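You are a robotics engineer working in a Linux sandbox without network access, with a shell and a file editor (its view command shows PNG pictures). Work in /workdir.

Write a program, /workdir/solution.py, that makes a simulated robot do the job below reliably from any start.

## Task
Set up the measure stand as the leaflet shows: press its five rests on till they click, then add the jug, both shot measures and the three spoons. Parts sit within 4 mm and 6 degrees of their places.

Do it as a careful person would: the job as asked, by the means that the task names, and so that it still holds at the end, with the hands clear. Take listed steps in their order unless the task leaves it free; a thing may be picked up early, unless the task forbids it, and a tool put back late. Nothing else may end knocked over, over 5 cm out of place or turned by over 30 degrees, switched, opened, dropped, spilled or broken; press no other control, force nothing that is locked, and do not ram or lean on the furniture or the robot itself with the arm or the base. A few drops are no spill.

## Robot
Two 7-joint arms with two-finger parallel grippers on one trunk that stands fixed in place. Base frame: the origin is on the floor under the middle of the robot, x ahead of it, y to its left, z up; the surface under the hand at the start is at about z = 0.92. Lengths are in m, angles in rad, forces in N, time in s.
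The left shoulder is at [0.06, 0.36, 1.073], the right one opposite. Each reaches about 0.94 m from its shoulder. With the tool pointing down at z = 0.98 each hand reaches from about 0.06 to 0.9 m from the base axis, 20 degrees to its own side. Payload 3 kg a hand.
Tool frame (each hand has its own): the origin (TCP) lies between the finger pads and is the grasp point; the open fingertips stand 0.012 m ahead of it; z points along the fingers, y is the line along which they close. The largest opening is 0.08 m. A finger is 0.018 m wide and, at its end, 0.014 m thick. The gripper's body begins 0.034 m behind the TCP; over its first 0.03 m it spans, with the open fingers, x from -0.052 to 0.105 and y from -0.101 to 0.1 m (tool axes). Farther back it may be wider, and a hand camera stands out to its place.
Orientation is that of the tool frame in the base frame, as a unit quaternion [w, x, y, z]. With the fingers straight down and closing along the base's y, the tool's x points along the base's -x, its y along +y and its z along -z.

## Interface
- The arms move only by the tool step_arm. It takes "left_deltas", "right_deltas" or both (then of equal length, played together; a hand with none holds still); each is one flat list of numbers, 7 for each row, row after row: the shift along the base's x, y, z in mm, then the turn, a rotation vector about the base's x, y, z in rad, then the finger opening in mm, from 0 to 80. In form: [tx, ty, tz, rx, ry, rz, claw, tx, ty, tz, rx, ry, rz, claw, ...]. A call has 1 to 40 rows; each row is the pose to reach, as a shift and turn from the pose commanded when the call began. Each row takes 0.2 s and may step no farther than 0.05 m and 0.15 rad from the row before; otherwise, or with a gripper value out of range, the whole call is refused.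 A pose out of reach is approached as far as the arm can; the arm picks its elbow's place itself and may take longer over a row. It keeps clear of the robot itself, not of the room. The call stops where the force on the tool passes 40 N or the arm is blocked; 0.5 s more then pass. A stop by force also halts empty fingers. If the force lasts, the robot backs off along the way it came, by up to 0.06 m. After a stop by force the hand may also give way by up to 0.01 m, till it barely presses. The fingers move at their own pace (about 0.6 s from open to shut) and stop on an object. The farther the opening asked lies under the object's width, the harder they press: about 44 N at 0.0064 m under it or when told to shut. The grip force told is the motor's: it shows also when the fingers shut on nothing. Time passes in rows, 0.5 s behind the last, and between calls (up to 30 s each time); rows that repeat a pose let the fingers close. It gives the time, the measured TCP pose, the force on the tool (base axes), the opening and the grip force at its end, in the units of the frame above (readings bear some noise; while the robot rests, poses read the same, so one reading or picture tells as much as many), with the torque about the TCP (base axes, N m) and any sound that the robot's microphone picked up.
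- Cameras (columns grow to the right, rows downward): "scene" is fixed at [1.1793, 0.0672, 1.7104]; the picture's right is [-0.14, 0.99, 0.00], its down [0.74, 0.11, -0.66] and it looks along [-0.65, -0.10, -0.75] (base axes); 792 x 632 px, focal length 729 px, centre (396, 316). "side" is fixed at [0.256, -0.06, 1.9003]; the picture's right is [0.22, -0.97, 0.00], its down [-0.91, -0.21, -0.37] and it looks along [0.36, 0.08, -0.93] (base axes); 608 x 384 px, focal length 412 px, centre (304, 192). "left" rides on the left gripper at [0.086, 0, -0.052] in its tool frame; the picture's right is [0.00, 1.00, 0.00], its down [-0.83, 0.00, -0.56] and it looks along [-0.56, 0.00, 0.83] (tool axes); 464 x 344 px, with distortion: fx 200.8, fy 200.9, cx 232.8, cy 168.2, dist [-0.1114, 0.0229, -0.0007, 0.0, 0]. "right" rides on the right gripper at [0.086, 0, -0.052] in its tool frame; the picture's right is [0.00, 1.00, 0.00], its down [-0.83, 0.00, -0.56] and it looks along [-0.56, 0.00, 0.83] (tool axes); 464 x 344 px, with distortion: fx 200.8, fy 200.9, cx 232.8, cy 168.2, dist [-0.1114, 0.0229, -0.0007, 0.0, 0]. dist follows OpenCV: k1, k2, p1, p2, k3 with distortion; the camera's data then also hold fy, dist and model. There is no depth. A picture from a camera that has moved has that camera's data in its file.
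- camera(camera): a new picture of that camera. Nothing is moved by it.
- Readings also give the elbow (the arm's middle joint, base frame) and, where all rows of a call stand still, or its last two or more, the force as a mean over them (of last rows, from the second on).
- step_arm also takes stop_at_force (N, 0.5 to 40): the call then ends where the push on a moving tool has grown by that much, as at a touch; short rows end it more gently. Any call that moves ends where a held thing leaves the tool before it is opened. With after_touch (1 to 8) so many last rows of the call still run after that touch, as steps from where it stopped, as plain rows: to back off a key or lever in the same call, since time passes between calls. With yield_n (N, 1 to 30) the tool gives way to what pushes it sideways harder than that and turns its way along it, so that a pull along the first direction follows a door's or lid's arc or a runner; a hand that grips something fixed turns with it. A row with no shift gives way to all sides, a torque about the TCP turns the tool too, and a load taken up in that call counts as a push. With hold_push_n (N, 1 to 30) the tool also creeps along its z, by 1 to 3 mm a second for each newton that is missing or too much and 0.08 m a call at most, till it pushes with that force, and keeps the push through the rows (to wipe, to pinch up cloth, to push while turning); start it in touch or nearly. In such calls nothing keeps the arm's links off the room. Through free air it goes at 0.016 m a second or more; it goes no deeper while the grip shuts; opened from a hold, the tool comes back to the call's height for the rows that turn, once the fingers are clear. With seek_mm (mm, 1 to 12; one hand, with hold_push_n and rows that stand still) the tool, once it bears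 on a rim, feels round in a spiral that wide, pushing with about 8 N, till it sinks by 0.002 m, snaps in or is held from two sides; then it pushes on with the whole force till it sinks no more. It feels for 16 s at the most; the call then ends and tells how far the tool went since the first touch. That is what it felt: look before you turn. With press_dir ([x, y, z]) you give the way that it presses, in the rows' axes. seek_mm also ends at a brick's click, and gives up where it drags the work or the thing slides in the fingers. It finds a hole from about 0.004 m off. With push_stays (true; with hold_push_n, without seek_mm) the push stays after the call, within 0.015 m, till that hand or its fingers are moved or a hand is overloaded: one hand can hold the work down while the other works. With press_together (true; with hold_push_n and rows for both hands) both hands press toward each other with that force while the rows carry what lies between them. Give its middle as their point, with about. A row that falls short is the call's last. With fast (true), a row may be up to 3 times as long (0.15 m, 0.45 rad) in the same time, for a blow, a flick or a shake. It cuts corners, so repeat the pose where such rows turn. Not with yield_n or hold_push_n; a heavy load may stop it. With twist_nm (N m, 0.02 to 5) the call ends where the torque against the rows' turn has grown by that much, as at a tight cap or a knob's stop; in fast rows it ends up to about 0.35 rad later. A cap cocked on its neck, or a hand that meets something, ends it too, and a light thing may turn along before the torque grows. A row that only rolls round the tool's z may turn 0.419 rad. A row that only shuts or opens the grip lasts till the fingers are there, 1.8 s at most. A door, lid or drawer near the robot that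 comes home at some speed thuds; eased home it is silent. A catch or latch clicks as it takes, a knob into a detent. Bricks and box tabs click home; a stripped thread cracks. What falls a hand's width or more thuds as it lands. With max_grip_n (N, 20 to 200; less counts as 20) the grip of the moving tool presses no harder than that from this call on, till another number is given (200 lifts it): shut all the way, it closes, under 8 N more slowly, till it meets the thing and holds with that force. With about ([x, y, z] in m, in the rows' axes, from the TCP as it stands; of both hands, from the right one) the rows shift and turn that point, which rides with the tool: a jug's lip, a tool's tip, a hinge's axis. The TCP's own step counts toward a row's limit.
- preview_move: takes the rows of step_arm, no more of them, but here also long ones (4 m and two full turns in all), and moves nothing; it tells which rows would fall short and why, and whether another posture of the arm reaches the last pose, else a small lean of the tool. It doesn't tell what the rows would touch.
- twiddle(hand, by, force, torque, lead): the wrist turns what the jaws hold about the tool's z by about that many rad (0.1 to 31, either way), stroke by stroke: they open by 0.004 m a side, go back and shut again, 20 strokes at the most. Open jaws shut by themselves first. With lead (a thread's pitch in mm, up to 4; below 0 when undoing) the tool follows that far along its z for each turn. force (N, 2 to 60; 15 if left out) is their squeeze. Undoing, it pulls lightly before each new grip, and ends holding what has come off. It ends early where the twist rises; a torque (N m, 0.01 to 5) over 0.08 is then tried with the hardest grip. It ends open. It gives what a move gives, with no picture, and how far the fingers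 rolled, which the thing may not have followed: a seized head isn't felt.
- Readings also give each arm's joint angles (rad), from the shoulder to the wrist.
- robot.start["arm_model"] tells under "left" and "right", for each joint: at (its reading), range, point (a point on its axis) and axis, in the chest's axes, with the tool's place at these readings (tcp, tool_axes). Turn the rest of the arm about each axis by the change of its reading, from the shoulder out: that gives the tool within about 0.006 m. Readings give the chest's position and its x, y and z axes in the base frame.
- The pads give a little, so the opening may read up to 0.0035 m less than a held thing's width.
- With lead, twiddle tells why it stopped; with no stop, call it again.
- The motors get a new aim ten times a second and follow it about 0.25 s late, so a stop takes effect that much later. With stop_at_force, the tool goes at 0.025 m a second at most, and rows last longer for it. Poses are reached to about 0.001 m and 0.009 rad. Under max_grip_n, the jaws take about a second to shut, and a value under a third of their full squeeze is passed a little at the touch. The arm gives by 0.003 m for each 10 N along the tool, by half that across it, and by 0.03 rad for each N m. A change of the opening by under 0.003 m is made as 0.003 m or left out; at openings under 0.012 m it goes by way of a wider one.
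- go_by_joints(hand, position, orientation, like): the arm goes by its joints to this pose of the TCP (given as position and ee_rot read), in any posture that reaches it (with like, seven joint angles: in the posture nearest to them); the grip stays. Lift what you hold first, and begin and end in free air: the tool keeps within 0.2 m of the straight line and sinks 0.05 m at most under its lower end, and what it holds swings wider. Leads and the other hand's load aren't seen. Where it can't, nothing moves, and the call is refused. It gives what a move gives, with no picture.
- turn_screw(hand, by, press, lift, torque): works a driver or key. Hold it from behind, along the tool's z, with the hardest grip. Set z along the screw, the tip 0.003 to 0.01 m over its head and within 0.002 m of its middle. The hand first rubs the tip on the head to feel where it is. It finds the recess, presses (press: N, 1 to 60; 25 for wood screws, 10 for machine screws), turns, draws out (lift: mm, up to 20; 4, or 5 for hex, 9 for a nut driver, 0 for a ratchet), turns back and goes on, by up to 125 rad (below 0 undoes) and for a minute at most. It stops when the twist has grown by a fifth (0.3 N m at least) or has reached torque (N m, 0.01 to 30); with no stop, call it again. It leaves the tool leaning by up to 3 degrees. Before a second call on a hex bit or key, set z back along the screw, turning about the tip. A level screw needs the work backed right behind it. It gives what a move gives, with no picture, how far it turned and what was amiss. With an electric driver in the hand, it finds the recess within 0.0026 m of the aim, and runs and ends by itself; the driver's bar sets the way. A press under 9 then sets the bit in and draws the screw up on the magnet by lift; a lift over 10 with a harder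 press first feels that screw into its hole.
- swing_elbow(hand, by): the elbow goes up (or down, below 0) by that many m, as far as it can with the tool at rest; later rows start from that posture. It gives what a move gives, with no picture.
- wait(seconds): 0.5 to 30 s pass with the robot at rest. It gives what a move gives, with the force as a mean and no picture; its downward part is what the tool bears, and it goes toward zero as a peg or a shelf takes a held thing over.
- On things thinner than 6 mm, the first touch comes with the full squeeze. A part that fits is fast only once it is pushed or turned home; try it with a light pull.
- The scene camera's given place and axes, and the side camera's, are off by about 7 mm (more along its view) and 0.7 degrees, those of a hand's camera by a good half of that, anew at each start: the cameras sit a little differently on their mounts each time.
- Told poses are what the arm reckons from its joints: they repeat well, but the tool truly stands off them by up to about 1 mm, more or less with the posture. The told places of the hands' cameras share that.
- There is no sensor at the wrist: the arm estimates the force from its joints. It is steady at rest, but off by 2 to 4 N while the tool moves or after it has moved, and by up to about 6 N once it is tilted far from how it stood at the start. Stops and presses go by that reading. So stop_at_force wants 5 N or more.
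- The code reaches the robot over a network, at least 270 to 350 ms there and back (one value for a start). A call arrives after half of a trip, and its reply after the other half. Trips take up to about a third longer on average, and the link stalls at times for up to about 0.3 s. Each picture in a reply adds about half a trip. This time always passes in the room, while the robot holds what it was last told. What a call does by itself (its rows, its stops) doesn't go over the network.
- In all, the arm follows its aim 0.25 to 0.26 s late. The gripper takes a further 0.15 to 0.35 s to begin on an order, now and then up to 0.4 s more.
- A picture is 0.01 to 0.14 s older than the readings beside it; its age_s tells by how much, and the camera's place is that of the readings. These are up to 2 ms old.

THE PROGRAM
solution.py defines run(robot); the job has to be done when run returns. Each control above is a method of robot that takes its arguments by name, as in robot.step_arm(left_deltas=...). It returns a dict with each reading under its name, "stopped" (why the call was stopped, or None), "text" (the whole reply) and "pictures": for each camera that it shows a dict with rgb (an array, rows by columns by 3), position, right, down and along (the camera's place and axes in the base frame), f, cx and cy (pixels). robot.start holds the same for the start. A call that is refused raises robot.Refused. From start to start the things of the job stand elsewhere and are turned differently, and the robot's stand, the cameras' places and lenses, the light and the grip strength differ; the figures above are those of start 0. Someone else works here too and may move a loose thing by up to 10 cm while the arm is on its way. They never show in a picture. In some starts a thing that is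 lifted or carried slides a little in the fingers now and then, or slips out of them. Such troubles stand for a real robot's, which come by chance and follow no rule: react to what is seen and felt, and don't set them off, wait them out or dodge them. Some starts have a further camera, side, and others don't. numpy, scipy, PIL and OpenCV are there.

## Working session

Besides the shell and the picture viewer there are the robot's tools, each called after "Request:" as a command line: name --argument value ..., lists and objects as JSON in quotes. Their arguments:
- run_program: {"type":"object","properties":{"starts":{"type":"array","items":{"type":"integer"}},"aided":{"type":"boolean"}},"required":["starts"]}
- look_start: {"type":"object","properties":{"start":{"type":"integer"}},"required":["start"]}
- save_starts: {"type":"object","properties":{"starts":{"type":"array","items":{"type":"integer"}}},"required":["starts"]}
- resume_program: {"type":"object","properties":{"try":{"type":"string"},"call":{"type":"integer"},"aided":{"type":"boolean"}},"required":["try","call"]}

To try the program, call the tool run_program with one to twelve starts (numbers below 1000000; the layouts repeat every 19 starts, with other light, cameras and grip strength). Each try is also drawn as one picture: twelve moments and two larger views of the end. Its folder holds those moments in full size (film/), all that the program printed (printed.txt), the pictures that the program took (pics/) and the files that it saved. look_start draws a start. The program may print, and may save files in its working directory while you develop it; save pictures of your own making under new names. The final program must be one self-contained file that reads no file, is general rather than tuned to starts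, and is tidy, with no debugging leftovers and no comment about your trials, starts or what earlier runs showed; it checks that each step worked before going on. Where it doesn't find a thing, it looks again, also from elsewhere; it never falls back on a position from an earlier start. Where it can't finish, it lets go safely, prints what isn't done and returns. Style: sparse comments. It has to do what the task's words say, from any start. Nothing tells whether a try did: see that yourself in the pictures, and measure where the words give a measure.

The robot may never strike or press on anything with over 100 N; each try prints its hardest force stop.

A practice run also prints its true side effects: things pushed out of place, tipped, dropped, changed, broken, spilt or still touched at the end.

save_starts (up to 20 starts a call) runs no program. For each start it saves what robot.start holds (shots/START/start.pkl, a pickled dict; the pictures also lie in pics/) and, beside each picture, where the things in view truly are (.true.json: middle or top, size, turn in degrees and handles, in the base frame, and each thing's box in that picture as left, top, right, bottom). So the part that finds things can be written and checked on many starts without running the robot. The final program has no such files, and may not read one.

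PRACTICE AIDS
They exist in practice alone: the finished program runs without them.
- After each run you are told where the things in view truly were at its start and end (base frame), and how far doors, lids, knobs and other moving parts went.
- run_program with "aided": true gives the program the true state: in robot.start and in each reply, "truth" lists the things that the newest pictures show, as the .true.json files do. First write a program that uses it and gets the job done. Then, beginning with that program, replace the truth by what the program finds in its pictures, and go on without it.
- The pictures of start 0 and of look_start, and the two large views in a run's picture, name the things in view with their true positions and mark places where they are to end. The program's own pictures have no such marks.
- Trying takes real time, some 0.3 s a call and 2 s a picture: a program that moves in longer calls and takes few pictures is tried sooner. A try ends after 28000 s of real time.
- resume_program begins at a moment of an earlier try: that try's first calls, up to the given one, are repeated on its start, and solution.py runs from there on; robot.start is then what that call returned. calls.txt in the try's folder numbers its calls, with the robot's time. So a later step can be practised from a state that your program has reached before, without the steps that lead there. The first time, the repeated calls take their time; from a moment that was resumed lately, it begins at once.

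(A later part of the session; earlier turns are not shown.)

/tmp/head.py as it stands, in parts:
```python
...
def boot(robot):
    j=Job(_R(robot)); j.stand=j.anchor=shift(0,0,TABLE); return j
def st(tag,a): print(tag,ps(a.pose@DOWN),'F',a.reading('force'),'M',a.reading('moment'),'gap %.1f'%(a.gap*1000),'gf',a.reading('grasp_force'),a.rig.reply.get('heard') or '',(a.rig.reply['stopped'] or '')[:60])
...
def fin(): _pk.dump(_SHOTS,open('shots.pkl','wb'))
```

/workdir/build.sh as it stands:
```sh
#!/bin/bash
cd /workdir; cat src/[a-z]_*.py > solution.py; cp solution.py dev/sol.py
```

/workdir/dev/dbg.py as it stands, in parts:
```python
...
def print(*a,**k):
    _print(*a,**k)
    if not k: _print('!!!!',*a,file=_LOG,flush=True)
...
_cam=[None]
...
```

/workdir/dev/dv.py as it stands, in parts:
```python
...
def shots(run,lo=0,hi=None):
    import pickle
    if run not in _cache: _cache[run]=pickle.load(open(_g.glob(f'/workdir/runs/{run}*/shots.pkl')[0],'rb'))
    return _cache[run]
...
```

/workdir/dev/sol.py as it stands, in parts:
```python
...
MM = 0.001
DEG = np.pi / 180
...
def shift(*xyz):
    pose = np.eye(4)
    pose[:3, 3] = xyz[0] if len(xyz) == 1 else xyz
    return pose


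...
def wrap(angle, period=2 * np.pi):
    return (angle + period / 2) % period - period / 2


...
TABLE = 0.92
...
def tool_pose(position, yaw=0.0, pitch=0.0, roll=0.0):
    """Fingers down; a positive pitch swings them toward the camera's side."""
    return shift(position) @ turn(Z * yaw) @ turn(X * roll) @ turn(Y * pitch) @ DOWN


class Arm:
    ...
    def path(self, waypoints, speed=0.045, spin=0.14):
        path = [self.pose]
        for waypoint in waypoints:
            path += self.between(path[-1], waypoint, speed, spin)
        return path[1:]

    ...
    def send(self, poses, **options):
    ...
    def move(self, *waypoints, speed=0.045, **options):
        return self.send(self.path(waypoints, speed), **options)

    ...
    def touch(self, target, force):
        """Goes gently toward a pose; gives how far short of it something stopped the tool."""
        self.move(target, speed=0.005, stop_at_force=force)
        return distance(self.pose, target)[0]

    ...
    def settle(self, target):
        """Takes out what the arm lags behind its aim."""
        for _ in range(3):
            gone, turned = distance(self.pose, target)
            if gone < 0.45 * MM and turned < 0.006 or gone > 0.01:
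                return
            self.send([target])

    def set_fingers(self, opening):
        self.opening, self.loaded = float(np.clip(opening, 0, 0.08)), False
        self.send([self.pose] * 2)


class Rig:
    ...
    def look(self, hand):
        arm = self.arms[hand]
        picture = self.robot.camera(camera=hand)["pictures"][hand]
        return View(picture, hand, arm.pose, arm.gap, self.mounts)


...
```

```bash
cd /workdir; cat src/j_job.py; cat dev/dbg.py
```

```text
# ---------------------------------------------------------------- handling

class Job(Bench):
    def planner(self, part, *without, avoid=()):
        """The arm that has just looked at the part is preferred."""
        arms = [(arm, 1.5 * (part.seen_by[-1:] not in ([], [arm]))) for arm in self.arms]
        return Planner(self.space(part, *without), self.stand, arms, avoid)

    def make_room(self, part, step):
        """Transfers that clear away something which keeps the part from this kind of step."""
        others = [other for other in self.known(part) if not (other.done and other.clicks) and other.asides < 2]
        if not step(self.planner(part, *others), part, part.pose):
            return []
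        for other in sorted(others, key=lambda other: -np.linalg.norm(other.middle() - part.middle())):
            rest = [one for one in others if one is not other]
            if rest and step(self.planner(part, *rest), part, part.pose):
                others = rest
        return cheapest(plan for other in others
                        for plan in self.planner(other, avoid=[part.middle(), other.middle()]).moves(other, other.pose))

    def choose(self, part):
        """The next step for a part, or for a neighbour that is in its way."""
        for step in (Planner.advances, Planner.moves, Planner.shoves, Planner.stirs):
            planner = self.planner(part, avoid=[part.middle()] * (step is Planner.moves))
            for plan in step(planner, part, part.pose) or self.make_room(part, step):
                return plan
        part.seen_by = []
        for arm in self.arms:
            arm.shunned.clear()
        raise Trouble("there is no room to take hold of it")

    def check_reach(self, plan):
        part, arm = plan.part, plan.arm
        grasp = part.pose @ plan.hold
        space = self.space()
        way = space.route(arm, arm.pose, space.above(grasp @ shift(plan.lead), 0.035))
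        legs = [[*way[:-1:4], way[-1], grasp]]
        if plan.goal is not None:
            space, load, seat = self.space(part), part.load(plan.hold, plan.width), plan.goal @ plan.hold
            way = space.route(arm, grasp, space.above(seat, 0.012, load), load)
            legs.append([*legs[0], *way[:-1:4], way[-1], seat])
        for leg in legs:
            if not arm.can_follow(leg):
                if abs(arm.reading("joint angles")[2]) < 0.7:
                    arm.shunned += [leg[-1]] * 3
                self.get_ready(arm, 0.7)
                raise Trouble(f"the {arm.hand} arm cannot go that way")

    def approach(self, plan):
        """Brings the open fingers down round the part, if it is still where it was seen."""
        part, arm = plan.part, plan.arm
        grasp, space = part.pose @ plan.hold, self.space()
        near = shift(Z * 0.008) @ grasp @ shift(plan.lead)
        hover = space.above(near, max(0.027 - np.linalg.norm(plan.lead), 0))
        part.seen_by, part.done = [], False
        self.travel(arm, hover, space, plan.opening)
        if part.seems_gone(*self.unhidden([self.rig.look(arm.hand)], part)):
            arm.shunned.append(grasp)
            raise Trouble("it is not where it was")
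        self.moves += 1
        arm.settle(hover)
        if arm.touch(near, 8) < 3 * MM:
            arm.settle(near)
            if arm.touch(grasp, 8) < 2.5 * MM:
                return arm.settle(grasp)
            arm.move(near, speed=0.02)
        arm.shunned.append(grasp)
        arm.move(hover, speed=0.02)
        raise Trouble("the fingers met something on the way down")

    def withdraw(self, plan, opening):
        arm = plan.arm
        arm.set_fingers(opening)
        out = arm.pose @ shift(plan.lead)
        arm.move(out, self.space().above(out, 0.02), speed=0.015)

    def tamp(self, part):
        """Pushes down on a rest that sits on its peg but may not be fast."""
        part.tamped = True
        for plan in self.planner(part).tamps(part, part.pose)[:1]:
            self.get_ready(plan.arm)
            self.approach(plan)
            plan.arm.touch(shift(-Z * 0.012) @ plan.arm.pose, 7)
            plan.arm.push(30)
            plan.arm.relax()
            self.withdraw(plan, plan.opening)

    def shove(self, plan):
        part, arm = plan.part, plan.arm
        way = unit(part.middle(plan.outcome) - part.middle())
        self.approach(plan)
        arm.touch(shift(way * 0.024) @ arm.pose, 8)
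        part.pose = plan.outcome
        arm.move(shift(-way * 0.002) @ arm.pose)
        self.withdraw(plan, plan.opening)

    def transfer(self, plan):
        part, arm = plan.part, plan.arm
        self.approach(plan)
        arm.set_fingers(0)
        if arm.empty or not plan.width - 4 * MM < arm.gap < max(plan.width + 4 * MM, plan.opening - 9 * MM):
            arm.shunned.append(arm.pose)
            self.withdraw(plan, plan.opening)
            raise Trouble("the fingers missed it")
        arm.loaded, part.tamped = True, False
        try:
            self.deliver(plan)
        except Trouble:
            part.fell = True
            self.put_aside(plan)
            raise
        finally:
            self.withdraw(plan, max(plan.opening * (not part.done), arm.gap + 0.009))

    def carry(self, plan):
        """Brings the held part over its goal."""
        part, arm = plan.part, plan.arm
        space, load = self.space(part), part.load(plan.hold, plan.width)
        self.travel(arm, space.above(plan.goal @ plan.hold, 0.012, load), space, 0, load)

    def check_hold(self, plan):
        """Makes sure that the part sits in the fingers as it was taken; gives the view."""
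        part, view = plan.part, self.rig.look(plan.arm.hand)
        part.pose = view.tool @ inv(plan.hold)
        pose = part.slid(view) if part.slides < 3 else None
        if pose is not None:
            plan.hold = inv(pose) @ view.tool
            part.slides += 1
            raise Trouble("it slid in the fingers")
        return view

    def deliver(self, plan):
        part, arm = plan.part, plan.arm
        self.carry(plan)
        view = self.check_hold(plan)
        if plan.final:
            place = inv(self.stand) @ plan.goal
            if not self.follow_stand([view]):
                raise Trouble("the stand is not where it was")
            plan.goal = plan.outcome = self.stand @ place
        seat = plan.goal @ plan.hold
        over = at_height(seat, arm.pose[2, 3])
        arm.move(over)
        arm.settle(over)
        if plan.final and part.clicks:
            self.press(plan, seat)
            part.done = True
        elif self.set_down(arm, seat) > (8 if part.name in RINGS else 5.5) * MM and plan.final:
            self.check_hold(plan)
            self.ease_in(plan, seat)
        part.pose = plan.outcome
        part.fell &= not plan.final

    def ease_in(self, plan, seat):
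        """Finds the way in for a part that has come down on the edge of its ring or notch."""
        arm = plan.arm
        if plan.part.name in RINGS:
            arm.push(8, seek_mm=4)
            return arm.relax()
        clear = arm.pose[2, 3] + 0.004
        for aside in (-2, 2, -3.5, 3.5, 0):
            beside = shift(self.stand[:3, 0] * aside * MM) @ seat
            arm.move(at_height(arm.pose, clear), at_height(beside, clear))
            arm.settle(at_height(beside, clear))
            if self.set_down(arm, beside) < 5 * MM:
                return

    def press(self, plan, seat):
        """Feels for the peg where the rest does not slide onto it, then pushes till it clicks."""
        arm, rig = plan.arm, self.rig
        rig.clicked = False
        for _ in range(2):
            short = arm.touch(seat, 7)
            if short > 4 * MM and not rig.clicked:
                self.check_hold(plan)
                if short > 0.013:
                    plan.hold = inv(plan.goal) @ shift(Z * (short - 0.004)) @ seat
                    raise Trouble("it touched down too soon")
                arm.push(12)
            if arm.pose[2, 3] > seat[2, 3] + 4 * MM and not rig.clicked:
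                arm.push(30, seek_mm=4)
            if not rig.clicked:
                arm.push(30)
            arm.relax()
            if not rig.clicked:
                arm.move(*[shift(-Z * 0.018) @ arm.pose] * 3, arm.pose, speed=0.002, stop_at_force=33)
                arm.relax()
            if rig.clicked:
                return
            over = at_height(seat, arm.pose[2, 3] + 0.014)
            arm.move(at_height(arm.pose, over[2, 3]), over)
            arm.settle(over)
        raise Trouble("it did not click")

    @staticmethod
    def set_down(arm, seat):
        return arm.touch(shift(-Z * 1.5 * MM) @ seat, 6)

    def put_aside(self, plan):
        """Sets a part that cannot go on down on the table; one that has fallen is lost."""
        part, arm = plan.part, plan.arm
        part.pose = arm.pose @ inv(plan.hold)
        if not arm.loaded:
            return self.lose(part)
        try:
            for aside in self.planner(part).moves(part, part.pose, [plan])[:1]:
                self.carry(aside)
                self.set_down(arm, aside.goal @ plan.hold)
                part.pose = aside.outcome
                return
        except Trouble as trouble:
            print(f"While putting the {part.name} aside: {trouble}")
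        part.pose = arm.pose @ inv(plan.hold)
        lowering = shift(Z * (TABLE - apply(part.pose, part.skin)[:, 2].min()))
        self.lose(part)
        if arm.loaded:
            self.set_down(arm, lowering @ arm.pose)

    def advance(self, part):
        """Does the next thing that the part needs."""
        unsought = [other for other in self.parts if other.pose is None and not other.searches]
        if self.stand_lost:
            self.find_stand(self.nearest_arm(self.stand[:3, 3]))
        elif unsought or part.pose is None:
            self.find_missing([*unsought, part][0])
        elif not part.seen_by:
            plans = not self.on_stand(part.middle()) and self.planner(part).advances(part, part.pose)
            self.examine(part, plans[0].arm if plans else self.nearest_arm(part.middle()))
        elif part.clicks and not part.tamped and part.in_place(part.pose, self.stand, 2.5):
            self.tamp(part)
        elif part.in_place(part.pose, self.stand, 1.4 if part.clicks else 1):
            part.done = True
        else:
            plan = self.choose(part)
            if plan.arm not in plan.part.seen_by:
                return self.examine(plan.part, plan.arm)
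            self.get_ready(plan.arm)
            self.check_reach(plan)
            if plan.goal is None:
                return self.shove(plan)
            self.transfer(plan)
            plan.part.asides += plan.part is not part
            if plan.final and not part.done:
                self.examine(part, plan.arm)

    def mind_pops(self):
        """A pop means that a rest near the hand has come loose."""
        for spot, part in itertools.product(self.rig.pops, self.parts):
            if part.clicks and part.done and np.linalg.norm(part.middle() - spot) < 0.09:
                part.done, part.tamped, part.seen_by = False, False, []
        self.rig.pops.clear()

    def inspect(self):
        arm = self.nearest_arm(self.stand[:3, 3])
        views = self.stand_views(arm)
        if not self.follow_stand(views):
            self.find_stand(arm)
            views = self.stand_views(arm)
        for part in self.parts:
            if not part.clicks:
                self.recheck(part, nearest_views(self.unhidden(views, part), part.middle(), 4), 0.35, 1.1)

    def work(self):
        for arm in self.arms:
            self.find_stand(arm, calibrate=True)
        self.take_stock()
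        inspected = None
        while True:
            part = next((part for part in self.parts if not part.done), None)
            if part is None and inspected == self.moves:
                return
            if part is None:
                inspected = self.moves
                self.inspect()
                continue
            part.steps += 1
            if part.searches > 3 or part.steps > 60:
                raise Trouble(f"the {part.name} " + ("is not to be found" if part.pose is None else "will not go in its place"))
            try:
                self.advance(part)
            except Trouble as trouble:
                print(f"The {part.name}: {trouble}")
            self.mind_pops()
            if part.done:
                for arm in self.arms:
                    arm.shunned.clear()
                for other in self.parts:
                    other.asides = 0


def run(robot):
    job = Job(robot)
    try:
        job.work()
    except Trouble as trouble:
        print(f"Stopped: {trouble}")
    for arm in job.arms:
        try:
            job.park(arm)
        except Trouble as trouble:
            print(f"While clearing the {arm.hand} hand: {trouble}")
    left = [part.name for part in job.parts if not part.done]
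    print("Not done: " + ", ".join(left) if left else "The stand is set up.")

import pickle as _pk, time as _time, functools as _ft, traceback as _tb
_CAP=2100; _SHOTS=[]; _J=[None]; _TAG=['']; _T0=_time.time()
_TN={'fork rest':'brass fork rest','handle rest':'notched handle rest','small cup':'small spoon cup','large cup':'large spoon cup','tablespoon':'measuring tablespoon','teaspoon':'measuring teaspoon','bar spoon':'bar spoon','single measure':'single shot measure','double measure':'double shot measure','jug':'measuring jug'}
_LOG=open('log.txt','w')
def L(*a):
    print('%4.0f'%_J[0].rig.reply['time'],*a,file=_LOG,flush=True)
_print=print
def print(*a,**k):
    _print(*a,**k)
    if not k: _print('!!!!',*a,file=_LOG,flush=True)
def ps(T): return 'None' if T is None else '(%.1f %.1f %.1f y%.1f t%.1f)'%(*(T[:3,3]*1000),yaw_of(T)/DEG,tilt_of(T)/DEG)
def rel(T): return None if T is None else inv(_J[0].stand)@T
_cam=[None]
def _look(self,hand):
    arm=self.arms[hand]; r=self.robot.camera(camera=hand); picture=r['pictures'][hand]; _cam[0]=r.get('truth')
    v=View(picture,hand,arm.pose,arm.gap,self.mounts); v.idx=len(_SHOTS); J=_J[0]
    d=dict(picture); d['rgb']=cv2.imencode('.png',np.ascontiguousarray(d['rgb']))[1]
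    _SHOTS.append(dict(d,hand=hand,tcp=v.tool[:3,3].copy(),R=v.tool[:3,:3].copy(),gap=v.gap,mounts={k:m.copy() for k,m in self.mounts.items()},tag=_TAG[0],truth=_cam[0],stand=J.stand,board=J.board,anchor=J.anchor,parts=[(p.pose,p.done) for p in J.parts]))
    return v
Rig.look=_look
def terr(part,pose=None):
    pose=part.pose if pose is None else pose
    if not _cam[0] or pose is None: return ''
    c=[t for t in _cam[0] if t['name']==_TN[part.name]]
    if not c: return 'notruth'
    t=min(c,key=lambda t:np.linalg.norm(part.middle(pose)-t['centre']))
    return 'err%s ty%s tt%s'%(np.round((part.middle(pose)-t['centre'])*1000).astype(int).tolist(),t['yaw'],t['tilt'])
def _wrap(cls,name,before=None,after=None,tag=False):
    f=getattr(cls,name)
    @_ft.wraps(f)
    def g(self,*a,**k):
        old=_TAG[0]
        if tag: _TAG[0]=name+(':'+(a[0].part.name if hasattr(a[0],'part') else a[0].name) if a and (hasattr(a[0],'part') or hasattr(a[0],'name')) else '')
        c=before(self,*a,**k) if before else None
        try: r=f(self,*a,**k)
        finally: _TAG[0]=old
        if after: after(self,r,c,*a,**k)
        return r
    setattr(cls,name,g)
_ji=Job.__init__
def _jinit(self,robot): _ji(self,robot); _J[0]=self
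Job.__init__=_jinit
def _call(self,r,c,name,**k):
    if r['time']>_CAP: raise RuntimeError('time cap')
    hand='left' if 'left_deltas' in k else 'right'; a=self.arms[hand]
    if r[hand+'_elbow'][2]<_EL[0]-0.01: _EL[0]=r[hand+'_elbow'][2]; L('  ELBOW',hand,r[hand+'_elbow'])
    if r.get('stopped') or r.get('heard') or 'hold_push_n' in k:
        L('    .',hand[0],{x:y for x,y in k.items() if 'deltas' not in x and x!='press_dir'},ps(rel(a.pose@DOWN)),'F',r[hand+'_force'],(r['stopped'] or '').split(': ',1)[-1][:70],r.get('heard') or '',[v for x,v in r.items() if 'went' in x] or '')
_wrap(Rig,'call',None,_call)
_wrap(Bench,'find_stand',None,lambda s,r,c,arm,**k:L('stand',arm.hand,ps(s.stand),'%.2f'%_SC[-1][1],np.round(offset(np.eye(4),s.rig.mounts[arm.hand])*1000,1)),True)
_wrap(Bench,'take_stock',None,None,True)
_wrap(Bench,'find_missing',lambda s,w:L('MISSING',w.name,[p.name for p in s.parts if p.pose is None]),None,True)
_wrap(Bench,'search',None,lambda s,r,c,*a:L('search #%d'%len(_SHOTS),'board',ps(rel(s.board)),' '.join(p.name[:2]+'?'*(p.pose is None) for p in s.parts if not p.done)))
_SC=[]; _EL=[1.2]
_ag=agreement
def agreement(shape,pose,views):
    a=_ag(shape,pose,views); _SC.append((shape,a)); return a
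def _best(shape): return max([a for s,a in _SC if s is shape] or [-1])
def _ast(s,p):
    if p.pose is None: return ''
    a=p.astray(p.pose,s.stand); return 'astray %.1f %.1f'%(a[0]*1000,a[1]/DEG) if a[0]<.03 else ''
def _exa(s,r,c,part,arm,**k):
    L('examine'+'?'*bool(k),part.name,arm.hand[0],'#%d'%len(_SHOTS),'%.2f'%_best(part.shape),ps(rel(part.pose)),terr(part),_ast(s,part))
_wrap(Bench,'examine',lambda *a,**k:_SC.clear(),_exa,True)
_wrap(Bench,'lose',lambda s,p:L('LOSE',p.name,'%.2f'%_best(p.shape)))
_wrap(Bench,'follow_stand',lambda s,v:(s.stand,_SC.__len__()),lambda s,r,c,v:L('  stand #%d'%len(_SHOTS),r,'%.2f'%_SC[-1][1],ps(inv(c[0])@s.stand)))
def _pl(s,plan):
    g=plan.part.pose@plan.hold
    if plan.goal is None: L('SHOVE',plan.part.name,plan.arm.hand[0],ps(rel(g@DOWN)),np.round((plan.outcome-plan.part.pose)[:2,3]*1000)); return
    L('FINAL' if plan.final else 'MOVE',plan.part.name,plan.arm.hand[0],'c%.1f'%plan.cost,ps(rel(g@DOWN)),'->',ps(rel(plan.goal@plan.hold@DOWN)),'w%.0f/%.0f'%(plan.width*1000,plan.opening*1000),'r%.0f'%(distance(plan.goal,plan.outcome)[1]/DEG))
_wrap(Job,'transfer',_pl,None,True); _wrap(Job,'shove',_pl,None,True)
_wrap(Job,'approach',None,None,True); _wrap(Job,'check_hold',None,None,True)
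_wrap(Job,'put_aside',lambda s,p:L('ASIDE' if p.arm.loaded else 'FELL',p.part.name,ps(rel(p.arm.pose@inv(p.hold)))))
_wrap(Arm,'unwind',lambda a:L('UNWIND',a.hand,a.reading('joint angles').round(1)),lambda a,r,c:L('  ->',a.reading('joint angles').round(1)))
_wrap(Part,'tumbled',lambda *a:_time.process_time(),lambda p,r,c,g,v,sp,rad:L('  tumbled',p.name,'#%d'%len(_SHOTS),rad,'%.2f'%r[0],ps(rel(r[1])),terr(p,r[1]),'%.0fs'%(_time.process_time()-c)))
_wrap(Bench,'recheck',None,lambda s,r,c,p,v,*a:p.done or L('  DOUBT',p.name,'%.2f'%_SC[-1][1],a))
_wrap(Part,'seems_gone',None,lambda p,r,c,v:L('  hover #%d'%len(_SHOTS),'GONE' if r else '','%.2f'%_SC[-1][1],terr(p)) if r or _SC[-1][1]<0.3 else None)
def _held(p,r,c,v):
    a=[x[1] for x in _SC[c:]]; e=terr(p)
    if r is not None or (e[:3]=='err' and max(map(abs,eval(e[3:e.index(']')+1])))>3): L('  held #%d'%len(_SHOTS),'gap %.1f'%(v.gap*1000),'%.2f/%.2f'%(a[0],max(a[1:])),e,'SLID t%.0f '%(tilt_of(r)/DEG)+terr(p,r) if r is not None else '')
_wrap(Part,'slid',lambda p,v:len(_SC),_held)
_sd=Job.set_down
def _setd(arm,seat):
    r=_sd(arm,seat)
    if r>0.004: L('  down',np.round((arm.pose-seat)[:3,3]*1000,1))
    return r
Job.set_down=staticmethod(_setd)
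_wrap(Job,'press',None,lambda s,r,c,pl,seat:L('  pressed',np.round((pl.arm.pose-seat)[:3,3]*1000,1),pl.arm.reading('force')[2]))
def _insp(s,r,c):
    L('inspect #%d'%len(_SHOTS),' | '.join('%s %s %.2f'%(p.name[:3],'ok' if p.done else 'NO',_best(p.shape)) for p in s.parts if not p.clicks))
_wrap(Job,'inspect',lambda *a,**k:_SC.clear(),_insp,True)
_cf=Arm.can_follow
def _canf(self,w):
    r=_cf(self,w)
    if not r:
        try: L('  PREVIEW',self.hand,ps(rel(w[-1]@DOWN)),len(self.path(w,0.2,0.6)),[l for l in self.rig.robot.preview_move(**self.rows(self.path(w,0.2,0.6)))['text'].split('\n') if not l.startswith(('left_','right_','chest','time'))])
        except Exception as e: L('  PREVIEW refused',e)
    return r
Arm.can_follow=_canf
_wrap(Part,'right_way_round',None,lambda p,r,c,f,*a:L('  SENSE',p.name,'#%d'%len(_SHOTS),'%.2f t%.0f -> %.2f t%.0f'%(f[0],tilt_of(f[1])/DEG,r[0],tilt_of(r[1])/DEG)))
_wrap(Job,'tamp',lambda s,p:L('TAMP',p.name),None,True)
_wrap(Job,'ease_in',lambda s,p,seat:L('  EASE'),lambda s,r,c,pl,seat:L('  eased',np.round((pl.arm.pose-seat)[:3,3]*1000,1)))
_wrap(Job,'choose',lambda s,p:_time.process_time(),lambda s,r,c,p:_time.process_time()-c>15 and L('  choose %.0fs'%(_time.process_time()-c)))
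_run=run
def run(robot):
    try: _run(robot)
    except Exception: print(_tb.format_exc()[-900:])
    finally:
        L('end real %.0f cpu %.0f pics %d'%(_time.time()-_T0,_time.process_time(),len(_SHOTS))); _pk.dump(_SHOTS,open('shots.pkl','wb'))
```

```bash
cd /workdir; ls runs/ | grep 017; W=190 dev/lg.sh 017_start72 199 420; cat dev/lg.sh; cat dev/p.py
```

```text
017_start72
017_start73
017_start74
017_start75
017_start76
017_start77
017_start78
017_start79
 199 LOSE teaspoon 0.67
 199 === FORCED
 199 MISSING teaspoon ['teaspoon']
 234   tumbled teaspoon #38 0 0.67 (-263.3 238.1 16.1 y-47.9 t168.8) err[0, -2, 2] ty-146.0 tt179 1s
 234   SENSE teaspoon #38 0.67 t169 -> 0.67 t169
 234 ex? teaspoon l #38 0.67 (-263.3 238.1 16.1 y-47.9 t168.8) err[0, -2, 2] ty-146.0 tt179 
 234 search #38 board (-173.4 -126.4 -1.2 y-0.1 t0.0) fo fo ha sm la ta te ba si do ju
 234 === STATE teaspoon 179 169
 234 MOVE teaspoon l c12.7 (-262.9 237.6 19.0 y-32.2 t17.9) -> (-228.2 252.3 55.9 y-12.1 t72.4) w28/39 r75
!!!! The teaspoon: the fingers missed it
 270   tumbled teaspoon #42 0 0.69 (-263.4 236.4 15.7 y-48.6 t169.7) err[0, -2, 2] ty-142.0 tt179 1s
 270   SENSE teaspoon #42 0.69 t170 -> 0.52 t11
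 270 ex teaspoon l #42 0.69 (-266.3 239.8 -12.1 y-50.9 t10.8) err[-1, 0, -11] ty-142.0 tt179 
 270   choose 22s
 270 SHOVE teaspoon l (-236.8 257.7 13.5 y30.0 t0.0) [ 10. -17.]
 318   tumbled teaspoon #46 0 0.62 (-262.3 232.2 15.7 y-61.9 t172.1) err[0, -1, 2] ty-160.0 tt179 1s
 318   SENSE teaspoon #46 0.62 t172 -> 0.51 t10
 318 ex teaspoon l #46 0.62 (-263.9 235.8 -12.2 y-69.0 t9.5) err[-1, 0, -11] ty-160.0 tt179 
 318   choose 19s
 318 SHOVE teaspoon l (-230.1 243.7 13.6 y15.0 t0.0) [-5. 19.]
 361   tumbled teaspoon #50 0 0.65 (-263.8 238.8 17.3 y-27.5 t173.2) err[0, -1, 3] ty-148.0 tt179 1s
 361   SENSE teaspoon #50 0.65 t173 -> 0.51 t9
 361 ex teaspoon l #50 0.65 (-266.4 241.7 -9.5 y-58.3 t9.1) err[-1, 0, -10] ty-148.0 tt179 
 361   choose 20s
 361 SHOVE teaspoon l (-236.5 259.8 13.5 y-135.0 t0.0) [-14.  14.]
 413   tumbled teaspoon #54 0 0.66 (-263.8 238.1 15.6 y-37.3 t172.9) err[1, -1, 2] ty-132.0 tt179 1s
 413   SENSE teaspoon #54 0.66 t173 -> 0.66 t173
 413 ex teaspoon l #54 0.66 (-263.8 238.1 15.6 y-37.3 t172.9) err[1, -1, 2] ty-132.0 tt179 
 413 MOVE teaspoon l c12.9 (-263.5 237.9 18.6 y-17.5 t21.6) -> (-225.0 253.9 55.9 y-5.2 t72.4) w28/39 r75
!!!! The teaspoon: the fingers missed it
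#!/bin/bash
# lg.sh RUN FROM TO : compact log between sim times
awk -v a=${2:-0} -v b=${3:-9999} '{ if ($1+0>0) t=$1+0; if (t>=a && t<=b) print }' /workdir/runs/$1*/log.txt | grep -v "^ *[0-9]* *stand #[0-9]* True" | sed -e "s/the force on the tool changed by as much as was asked.*/TOUCH/; s/it sank and bears again, or is held from two sides; the commanded pose/SANK/; s/'hold_push_n'/hp/; s/'stop_at_force'/sf/; s/'seek_mm'/seek/; s/; the commanded pose is now the measured one//; s/examine/ex/" | cut -c1-${W:-150}
import sys; sys.path.insert(0,'/workdir/dev')
from dv import *
ims=[]
for a in sys.argv[1:]:
    run,idx=a.split(':')
    for i in idx.split(','):
        im=dec([shots(run)[int(i)-1]])[0]['rgb'].copy(); cv2.putText(im,run[-2:]+'#'+i,(5,20),0,0.6,(255,0,255),2); ims.append(im)
grid(ims,min(len(ims),4 if len(ims)>6 else 3),'/workdir/v/a.png',1)
```

```bash
cd /workdir; python3 dev/p.py 017_start72:36,38,39,42,55; ls runs/017_start72 runs/017_start72/film | head -40; grep -n "step_arm\|" runs/017_start72/calls.txt | sed -n 1,3p | cut -c1-300; awk '$2>=225 && $2<=265' runs/017_start72/calls.txt | cut -c1-200 | head -30
```

```text
runs/017_start72:
calls.txt
film
film.png
log.txt
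pics
printed.txt
shots.pkl
solution.py

runs/017_start72/film:
00_0s.png
01_42s.png
02_98s.png
03_173s.png
04_242s.png
05_359s.png
06_588s.png
07_807s.png
08_994s.png
09_1161s.png
10_1430s.png
11_1598s.png
1:1 3.1 s step_arm
2:2 5.0 s step_arm
3:3 5.3 s camera
106 228.2 s step_arm
107 228.6 s camera
108 231.1 s step_arm
109 231.4 s camera
110 233.9 s step_arm
111 234.2 s camera
112 238.6 s preview_move
113 238.9 s preview_move
114 241.8 s step_arm
115 242.2 s camera
116 243.4 s step_arm
117 244.5 s step_arm
118 245.5 s step_arm
119 247.6 s step_arm
120 248.7 s step_arm
121 249.8 s step_arm
122 250.9 s step_arm
123 252.2 s step_arm
124 253.3 s step_arm
125 254.3 s step_arm
126 255.3 s step_arm
127 257.1 s step_arm
128 258.5 s step_arm
129 260.0 s step_arm
130 264.7 s step_arm
```

View /workdir/v/a.png

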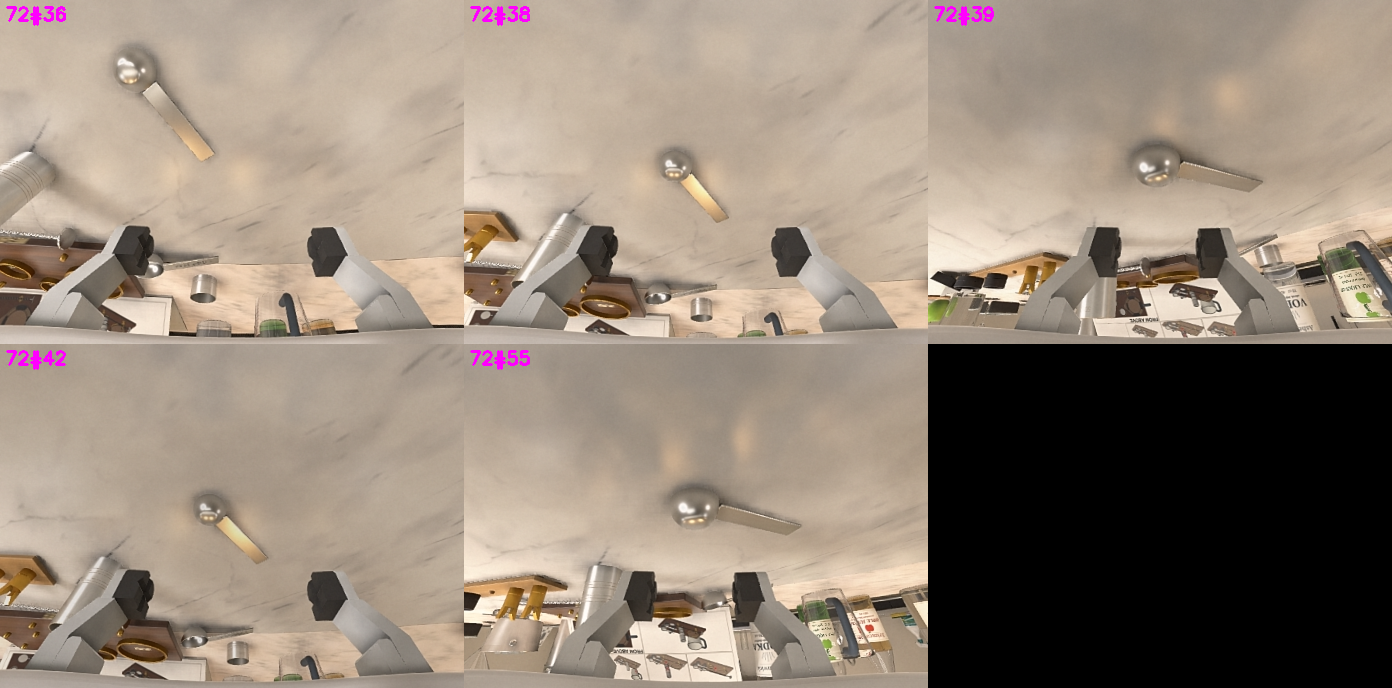

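```bash
cd /workdir; cat dev/head.py dev/exp.sh; grep -h -A1 "MOVE tablespoon" runs/017_start72/log.txt | tail -12 | cut -c1-170; grep -n "=== STATE tablespoon" runs/017_start72/log.txt; awk '$2>=1090 && $2<=1101' runs/017_start72/calls.txt
```

```text
class _R:
    def __init__(s,robot):
        s.r=robot; s.Refused=robot.Refused; s.start=dict(robot.start)
        s.start.setdefault('arm_model',{'left':{'point':[[0.06,0.36,0.0]]},'right':{'point':[[0.06,-0.36,0.0]]}})
    def __getattr__(s,k): return getattr(s.r,k)
def boot(robot):
    j=Job(_R(robot)); j.stand=j.anchor=shift(0,0,TABLE); return j
def st(tag,a): print(tag,ps(a.pose@DOWN),'F',a.reading('force'),'M',a.reading('moment'),'gap %.1f'%(a.gap*1000),'gf',a.reading('grasp_force'),a.rig.reply.get('heard') or '',(a.rig.reply['stopped'] or '')[:60])
def tru(j,hand,*names):
    j.rig.look(hand); print('   ',[(t['name'][:9],t['centre'],t['yaw'],t['tilt']) for t in _cam[0] if any(n in t['name'] for n in names)])
def fin(): _pk.dump(_SHOTS,open('shots.pkl','wb'))
#!/bin/bash
cd /workdir; ./build.sh; cat dev/dbg.py $1 >> solution.py
--
1418 MOVE tablespoon r c14.6 (-255.2 -145.8 18.4 y3.3 t30.0) -> (-333.8 -26.6 85.3 y-24.1 t66.0) w40/51 r75
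!!!! The tablespoon: the fingers missed it
--
1459 MOVE tablespoon l c16.1 (-254.8 -145.1 20.5 y-0.0 t31.5) -> (-335.8 -23.6 85.2 y-32.5 t66.0) w40/51 r75
!!!! The tablespoon: the fingers missed it
--
1502 MOVE tablespoon r c15.6 (-254.7 -145.6 17.2 y82.2 t9.1) -> (-307.8 -2.7 77.5 y117.1 t68.9) w40/51 r88
!!!! The tablespoon: the fingers missed it
--
1548 MOVE tablespoon l c16.4 (-254.6 -145.7 19.9 y-58.0 t12.5) -> (-311.6 -13.8 89.7 y-72.3 t65.6) w40/51 r88
!!!! The tablespoon: the fingers missed it
124:1099 === STATE tablespoon 180 177
526 1092.9 s step_arm
527 1093.3 s camera
528 1095.8 s step_arm
529 1096.1 s camera
530 1098.6 s step_arm
531 1099.0 s camera
```

```bash
cd /workdir; export OMP_NUM_THREADS=1; cat dev/dv.py | head -60; cat dev/t_tum.py | head -50; python3 - <<'E'
import sys; sys.path.insert(0,'/workdir/dev')
from dv import *
S=shots('017_start72')
for i in (38,54):
    s=S[i]; P=s['parts'][6][0]
    print(np.round(P,3), np.degrees(np.arctan2(P[1,1],P[0,1])), [t for t in s['truth'] if 'teasp' in t['name']])
    print(np.round(s['stand'],3), s['mounts'])
E
```

```text
import sys; sys.path.insert(0,'/workdir/dev')
from sol import *
from vw import load, grid
def mkviews(S,mounts=None):
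    mounts=mounts or {'left':np.eye(4),'right':np.eye(4)}
    V=[]
    for s in S:
        T=np.eye(4); T[:3,:3]=s['R']; T[:3,3]=s['tcp']
        V.append(View(s,s['hand'],T,s.get('gap',0.08),mounts))
    return V
def show(view,items,sc=3,crop=True,pad=12,gam=1.0,size=None,base=None):
    im=(np.clip((view.rgb if base is None else np.dstack([base]*3))*0.85,0,1)**gam*255).astype('uint8').copy()
    im[~view.clear]=(im[~view.clear]*0.7+np.array([0,0,70])).astype('uint8')
    C=[Contour(s,p,view) for s,p in items]
    uv=np.vstack([c.uv for c in C]) if C else np.zeros((0,2))
    x0,y0,x1,y1=0,0,*SIZE
    if crop and len(uv):
        x0,y0=np.maximum(uv.min(0).astype(int)-pad,0); x1,y1=np.minimum(uv.max(0).astype(int)+pad,SIZE)
    if size: sc=min(size[0]/(x1-x0),size[1]/(y1-y0))
    im=cv2.resize(im[y0:y1,x0:x1],None,fx=sc,fy=sc,interpolation=cv2.INTER_CUBIC)
    for p in uv: cv2.circle(im,tuple(np.round(((p-[x0,y0]+0.5)*sc-0.5)*8).astype(int)),8,(255,0,255),-1,cv2.LINE_AA,3)
    return im
def fitshape(make,p0,obs,free=None,iters=6,calib=False,reaches=(3,3,2,2,1.5,1.5),pw=0.02,colour=None):
    """obs: list of [pose,views,slack]; shape params by finite differences on nearest contour"""
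    from scipy.spatial import cKDTree
    p=dict(p0); keys=free or list(p); priors=[o[0] for o in obs]
    for reach in reaches:
        sh=make(**p); alt=[make(**{**p,k:p[k]+0.2}) for k in keys]
        n=len(keys); N=n+6*len(obs)+12; A=np.zeros((N,N)); b=np.zeros(N)
        A[:n,:n]+=np.eye(n)*pw; b[:n]-=pw*np.array([p[k]-p0[k] for k in keys])
        mounts=obs[0][1][0].mounts
        for j,h in enumerate(HANDS):
            a=n+6*len(obs)+6*j; st=spread(.5,5)**-2.0*(1 if calib else 1e9)
            A[a:a+6,a:a+6]+=np.diag(st); b[a:a+6]-=st*offset(np.eye(4),mounts[h])*calib
        res=[]
        for i,(pose,views,slack) in enumerate(obs):
            a=n+6*i; A[a:a+6,a:a+6]+=np.diag(slack**-2.0); b[a:a+6]-=slack**-2.0*offset(priors[i],pose)
            for v in views:
                c=Contour(sh,pose,v,2.0)
                if len(c.uv)<4: continue
                g,s=c.search(v,reach,colour); w=s**2/(1+(g/(0.45*reach))**2)**2
                J=np.zeros((len(g),N))
                for k,al in enumerate(alt):
                    c2=Contour(al,pose,v,0.5)
                    d,ix=cKDTree(np.c_[c2.points*2000,c2.normal*3]).query(np.c_[c.points*2000,c.normal*3])
                    J[:,k]=((c2.uv[ix]-c.uv)*c.normal).sum(1)/0.2*(d<2)
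                J[:,a:a+6]=np.c_[np.cross(c.points-pose[:3,3],c.pull),c.pull]
                m=n+6*len(obs)+6*HANDS.index(v.hand)
                J[:,m:m+6]=-np.c_[np.cross(c.seen,c.pull_seen),c.pull_seen]
                A+=(J.T*w)@J; b+=(J.T*w)@g; res.append((np.sum(w*g*g),np.sum(w),len(w)))
        st=np.linalg.solve(A,b)
        for k,key in enumerate(keys): p[key]+=st[k]
        for i,o in enumerate(obs): o[0]=nudge(o[0],st[n+6*i:n+6*i+6])
        if calib:
            for j,h in enumerate(HANDS):
                a=n+6*len(obs)+6*j; mounts[h]=mounts[h]@nudge(np.eye(4),st[a:a+6])
    r=np.sum(res,0); print('rms',np.sqrt(r[0]/r[1]).round(3),'w',(r[1]/r[2]).round(2),{k:round(float(p[k]),2) for k in keys})
    return p
def ps(T): return '%s yaw %.1f tilt %.1f'%(np.round(T[:3,3]*1000,1),yaw_of(T)/DEG,tilt_of(T)/DEG)
def pm(m): return {h:(np.round(offset(np.eye(4),m[h])[:3]/DEG,2).tolist(),np.round(m[h][:3,3]*1000,2).tolist()) for h in m}
import sys,time; sys.path.insert(0,'/workdir/dev'); sys.path.insert(0,'/workdir')
from dv import *
from tn import TN
import pickle
class FakeRobot: start=pickle.load(open('/workdir/shots/0/start.pkl','rb'))
def restore(s):
    j=Job(FakeRobot); j.stand,j.anchor,j.board=s['stand'],s['anchor'],s['board']
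    for p,(pose,done) in zip(j.parts,s['parts']): p.pose,p.done=pose,done
    return j
def desc(pl):
    if pl.goal is None: return 'SHOVE%s(%.1f)'%(pl.arm.hand[0],pl.cost)
    a=pl.part.pose@pl.hold; b=pl.goal@pl.hold
    return '%s %s%s(%.1f w%d l%d>%d r%d)'%(pl.part.name,'F' if pl.final else 'M',pl.arm.hand[0],pl.cost,pl.width*1000,tilt_of(a@DOWN)/DEG,tilt_of(b@DOWN)/DEG,distance(pl.goal,pl.outcome)[1]/DEG)
def case(a):
    run,k,idx=a; V=views(run,idx); j=restore(V[0].s); part=j.parts[k]; part.fell=True
    t=[t for s in V for t in s.s['truth'] if t['name']==TN[part.name]][0]
    guess=part.pose if part.pose is not None else j.stand@part.place
    part.pose=None
    guess=shift(np.array(t['centre'])+[0.015,-0.02,0]-part.middle(guess))@guess
    W=[v.without([],[(STAND,j.stand),*((o.shape,o.pose) for o in j.known())]) for v in V]
    t0=time.time(); sc,pose=part.tumbled(guess,W,j.space(),0.05); part.pose=pose; t1=time.time()
    sc2,pose=part.locate(j.unhidden(V,part),j.ground(),j.space(part)); part.pose=pose
    try: pl=desc(j.choose(part))
    except Trouble as e: pl=e
    print(run,part.name,'%.2f %.2f'%(sc,sc2),np.round((part.middle()-t['centre'])*1000),'tilt %.0f/%d'%(tilt_of(pose)/DEG,t['tilt']),'%.0fs %.0fs'%(t1-t0,time.time()-t1),pl,flush=True)
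    return [show(v,[(part.shape,pose)],size=(440,300),pad=25) for v in V[:3]]
if __name__=='__main__':
    from multiprocessing import Pool
    C=eval(sys.argv[1])
    grid(sum(Pool(2).map(case,C,1),[]),3,'/workdir/v/a.png',1)
[[-0.544  0.831 -0.12   0.423]
 [ 0.816  0.557  0.154  0.139]
 [ 0.195 -0.014 -0.981  0.937]
 [ 0.     0.     0.     1.   ]] 33.83341764821729 [{'name': 'measuring teaspoon', 'centre': [0.451, 0.162, 0.927], 'size': [0.099, 0.027, 0.015], 'yaw': -146.0, 'tilt': 179, 'foot_top_z': [0.919, 0.935]}]
[[ 1.    -0.     0.     0.686]
 [ 0.     1.    -0.001 -0.099]
 [-0.     0.001  1.     0.92 ]
 [ 0.     0.     0.     1.   ]] {'right': array([[ 9.99988772e-01, -4.54652739e-03,  1.33591429e-03,
        -1.45564277e-03],
       [ 4.54964158e-03,  9.99986919e-01, -2.33741687e-03,
        -3.32344092e-04],
       [-1.32526969e-03,  2.34346855e-03,  9.99996376e-01,
         5.60897381e-03],
       [ 0.00000000e+00,  0.00000000e+00,  0.00000000e+00,
         1.00000000e+00]]), 'left': array([[ 9.99970843e-01,  7.57452056e-03,  9.69804653e-04,
         1.36520925e-03],
       [-7.57286147e-03,  9.99969875e-01, -1.70313111e-03,
         2.30366541e-03],
       [-9.82675839e-04,  1.69573726e-03,  9.99998079e-01,
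         2.91256971e-03],
       [ 0.00000000e+00,  0.00000000e+00,  0.00000000e+00,
         1.00000000e+00]])}
[[-0.739  0.666 -0.096  0.422]
 [ 0.662  0.746  0.08   0.139]
 [ 0.125 -0.005 -0.992  0.936]
 [ 0.     0.     0.     1.   ]] 48.20279685940981 [{'name': 'measuring teaspoon', 'centre': [0.444, 0.167, 0.927], 'size': [0.099, 0.027, 0.015], 'yaw': -132.0, 'tilt': 179, 'foot_top_z': [0.919, 0.935]}]
[[ 1.    -0.     0.     0.686]
 [ 0.     1.    -0.001 -0.099]
 [-0.     0.001  1.     0.92 ]
 [ 0.     0.     0.     1.   ]] {'right': array([[ 9.99988772e-01, -4.54652739e-03,  1.33591429e-03,
        -1.45564277e-03],
       [ 4.54964158e-03,  9.99986919e-01, -2.33741687e-03,
        -3.32344092e-04],
       [-1.32526969e-03,  2.34346855e-03,  9.99996376e-01,
         5.60897381e-03],
       [ 0.00000000e+00,  0.00000000e+00,  0.00000000e+00,
         1.00000000e+00]]), 'left': array([[ 9.99970843e-01,  7.57452056e-03,  9.69804653e-04,
         1.36520925e-03],
       [-7.57286147e-03,  9.99969875e-01, -1.70313111e-03,
         2.30366541e-03],
       [-9.82675839e-04,  1.69573726e-03,  9.99998079e-01,
         2.91256971e-03],
       [ 0.00000000e+00,  0.00000000e+00,  0.00000000e+00,
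         1.00000000e+00]])}
```

```bash
cd /workdir; cat > /tmp/e.py <<'E'
def run(robot):
    j=boot(robot); a=j.rig.arms['left']
    def T():
        j.rig.look('left'); return [t for t in _cam[0] if 'teasp' in t['name']][0]
    def trial(ang,pitch,h,**opt):
        t=T(); d=np.radians(t['yaw']+180); c=np.array(t['centre'])-0.035*np.array([np.cos(d),np.sin(d),0]); c[2]=TABLE
        yaw=wrap(d-np.pi/2+ang*DEG,np.pi)
        tip=12*np.cos(pitch*DEG)+9*abs(np.sin(pitch*DEG))
        g=tool_pose(c+Z*(h+tip)*MM,yaw,pitch*DEG)
        a.opening=0.04
        a.move(shift(Z*0.04)@g); a.settle(shift(Z*0.04)@g)
        s=a.touch(g,8); a.settle(g)
        print('TRIAL',ang,pitch,h,opt,'short %.1f'%(s*1000),t['centre'],t['yaw'],t['tilt'])
        a.opening=0; a.send([a.pose]*(6 if opt else 2),**opt); st('  shut',a)
        a.move(shift(Z*0.04)@g,speed=0.02); st('  up',a); t=T(); print('   ',t['centre'],t['yaw'],t['tilt'])
        a.touch(g,6); a.set_fingers(0.045); a.move(shift(Z*0.06)@g)
    trial(90,0,1); trial(0,0,2.4); trial(0,20,2.4); trial(0,20,4.5); trial(25,20,1); trial(45,25,1); trial(0,20,2.4,max_grip_n=20)
    fin()
E
dev/exp.sh "dev/head.py /tmp/e.py"
```

```text
(no output)
```

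Request:
resume_program --try "017_start72" --call 111 --aided true

```text
start 72: the program ran to its end; ended at 368 s after 95 calls; force stops 0; side effects: none; picture: runs/018_start72/film.png
truly, at the start (base frame, m): walnut measure stand middle [0.686, -0.098, 0.931], turned -90.0 degrees; measuring jug middle [0.752, 0.289, 0.974], turned 3.0 degrees; double shot measure middle [0.505, 0.016, 0.958], turned -119.0 degrees; single shot measure middle [0.708, 0.17, 0.933], turned -127.0 degrees; measuring tablespoon middle [0.645, 0.137, 0.925], turned -91.0 degrees; measuring teaspoon middle [0.582, 0.165, 0.923], turned -85.0 degrees; bar spoon middle [0.593, -0.124, 0.932], turned -93.0 degrees; brass fork rest middle [0.512, -0.09, 0.947], turned -90.0 degrees; brass fork rest middle [0.512, -0.135, 0.947], turned -90.0 degrees; large spoon cup middle [0.498, -0.328, 0.937], turned -79.0 degrees; small spoon cup middle [0.512, -0.25, 0.939], turned -90.0 degrees; notched handle rest middle [0.481, -0.383, 0.933], turned -151.0 degrees; narrow parts board middle [0.512, -0.225, 0.926], turned -90.0 degrees; apple liqueur bottle cap middle [0.906, 0.295, 1.161], turned -94.0 degrees; vodka bottle middle [0.912, 0.175, 1.061], turned -82.0 degrees; apple liqueur bottle middle [0.906, 0.295, 1.044], turned -94.0 degrees
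truly, at the end (base frame, m): walnut measure stand middle [0.686, -0.098, 0.931], turned -90.0 degrees; measuring jug middle [0.752, 0.289, 0.974], turned 3.0 degrees; double shot measure middle [0.505, 0.016, 0.958], turned -119.0 degrees; single shot measure middle [0.708, 0.17, 0.933], turned -127.0 degrees; measuring tablespoon middle [0.645, 0.137, 0.925], turned -91.0 degrees; measuring teaspoon middle [0.419, 0.151, 0.927], turned 144.0 degrees; bar spoon middle [0.593, -0.124, 0.932], turned -93.0 degrees; brass fork rest middle [0.512, -0.09, 0.947], turned -90.0 degrees; brass fork rest middle [0.512, -0.135, 0.947], turned -90.0 degrees; large spoon cup middle [0.498, -0.328, 0.937], turned -79.0 degrees; small spoon cup middle [0.512, -0.25, 0.939], turned -90.0 degrees; notched handle rest middle [0.481, -0.383, 0.933], turned -151.0 degrees; ice tongs middle [0.558, -0.515, 0.931], turned -87.0 degrees; narrow parts board middle [0.512, -0.225, 0.926], turned -90.0 degrees; mixing glass middle [0.635, -0.73, 0.985], turned -90.0 degrees
truly, parts that move: syrup pump slides from 0 (shut) to 20 (open) mm: -0 at the start, -0 to -0 on the way, -0 at the end
TRIAL 90 0 1 {} short 0.8 [0.451, 0.162, 0.927] -146.0 179
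  shut (421.8 142.5 933.0 y34.1 t0.4) F [0.6 0.2 1.7] M [ 0.05  0.03 -0.01] gap 26.2 gf 31.2  
  up (422.1 142.3 972.2 y34.1 t0.1) F [ 0.  -0.8 -0.8] M [ 0.14  0.05 -0.1 ] gap 26.2 gf 30.8  
    [0.451, 0.162, 0.968] -147.0 180
TRIAL 0 0 2.4 {} short 0.7 [0.451, 0.162, 0.927] -147.0 179
  shut (421.8 143.3 935.2 y-57.1 t0.3) F [-0.9  0.8  5.6] M [ 0.08 -0.07 -0.04] gap 25.8 gf 30.6  
  up (420.8 142.8 972.4 y-56.8 t0.3) F [-0.7 -0.5 -0.4] M [-0.02 -0.06 -0.14] gap 0.0 gf 23.9  stopped in row 2 (left hand): the held thing left the tool; 
    [0.449, 0.164, 0.927] -140.0 179
TRIAL 0 20 2.4 {} short 0.7 [0.451, 0.166, 0.927] -140.0 179
  shut (424.9 142.5 938.1 y-50.2 t19.9) F [-0.4 -0.4  6.6] M [-0.13 -0.25 -0.1 ] gap 24.4 gf 30.9  
  up (422.3 144.1 973.9 y-49.6 t19.9) F [-1.2 -0.4  0.8] M [-0.17 -0.16 -0.27] gap 0.0 gf 23.3  stopped in row 2 (left hand): the held thing left the tool; 
    [0.451, 0.163, 0.927] -156.0 179
TRIAL 0 20 4.5 {} short 1.0 [0.451, 0.163, 0.927] -157.0 179
  shut (419.2 149.2 940.1 y-66.9 t19.9) F [ 0.3 -0.9  4.2] M [-0.1   0.05 -0.06] gap 23.2 gf 31.5  
  up (418.6 149.2 973.2 y-67.2 t20.0) F [-0.7 -0.4 -1.8] M [-0.04 -0.14 -0.18] gap 0.0 gf 24.1  stopped in row 2 (left hand): the held thing left the tool; 
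    [0.451, 0.164, 0.927] -162.0 179
TRIAL 25 20 1 {} short 1.7 [0.452, 0.165, 0.927] -164.0 179
  shut (419.2 154.8 937.8 y-48.9 t20.2) F [-0.9  0.2 17.8] M [-0.05 -0.41 -0.1 ] gap 24.2 gf 30.9  
  up (416.3 156.4 967.4 y-49.0 t20.2) F [-1.  -0.9  0.5] M [-0.11 -0.12 -0.18] gap 0.0 gf 24.9  stopped in row 2 (left hand): the held thing left the tool; 
    [0.447, 0.171, 0.927] -164.0 179
TRIAL 45 25 1 {} short 0.8 [0.447, 0.172, 0.927] -166.0 179
  shut (414.6 162.6 938.9 y-30.7 t24.8) F [-1.1  0.7  6. ] M [-0.23 -0.24 -0.22] gap 23.2 gf 30.8  
  up (411.6 164.4 971.7 y-31.4 t24.9) F [-0.9 -0.2  0. ] M [-0.15 -0.19 -0.25] gap 0.0 gf 22.6  stopped in row 2 (left hand): the held thing left the tool; 
    [0.416, 0.148, 0.927] 131.0 179
TRIAL 0 20 2.4 {'max_grip_n': 20} short 1.1 [0.416, 0.148, 0.927] 131.0 179
  shut (392.7 174.8 937.5 y41.3 t20.4) F [-1.6 -0.1  7.2] M [-0.02  0.04 -0.16] gap 25.0 gf 17.7  
  up (392.7 174.7 974.2 y41.1 t19.6) F [-1.   0.2 -0.6] M [-0.02 -0.12 -0.16] gap 8.0 gf 0.0  stopped in row 2 (left hand): the held thing left the tool; 
    [0.418, 0.151, 0.927] 143.0 179
```

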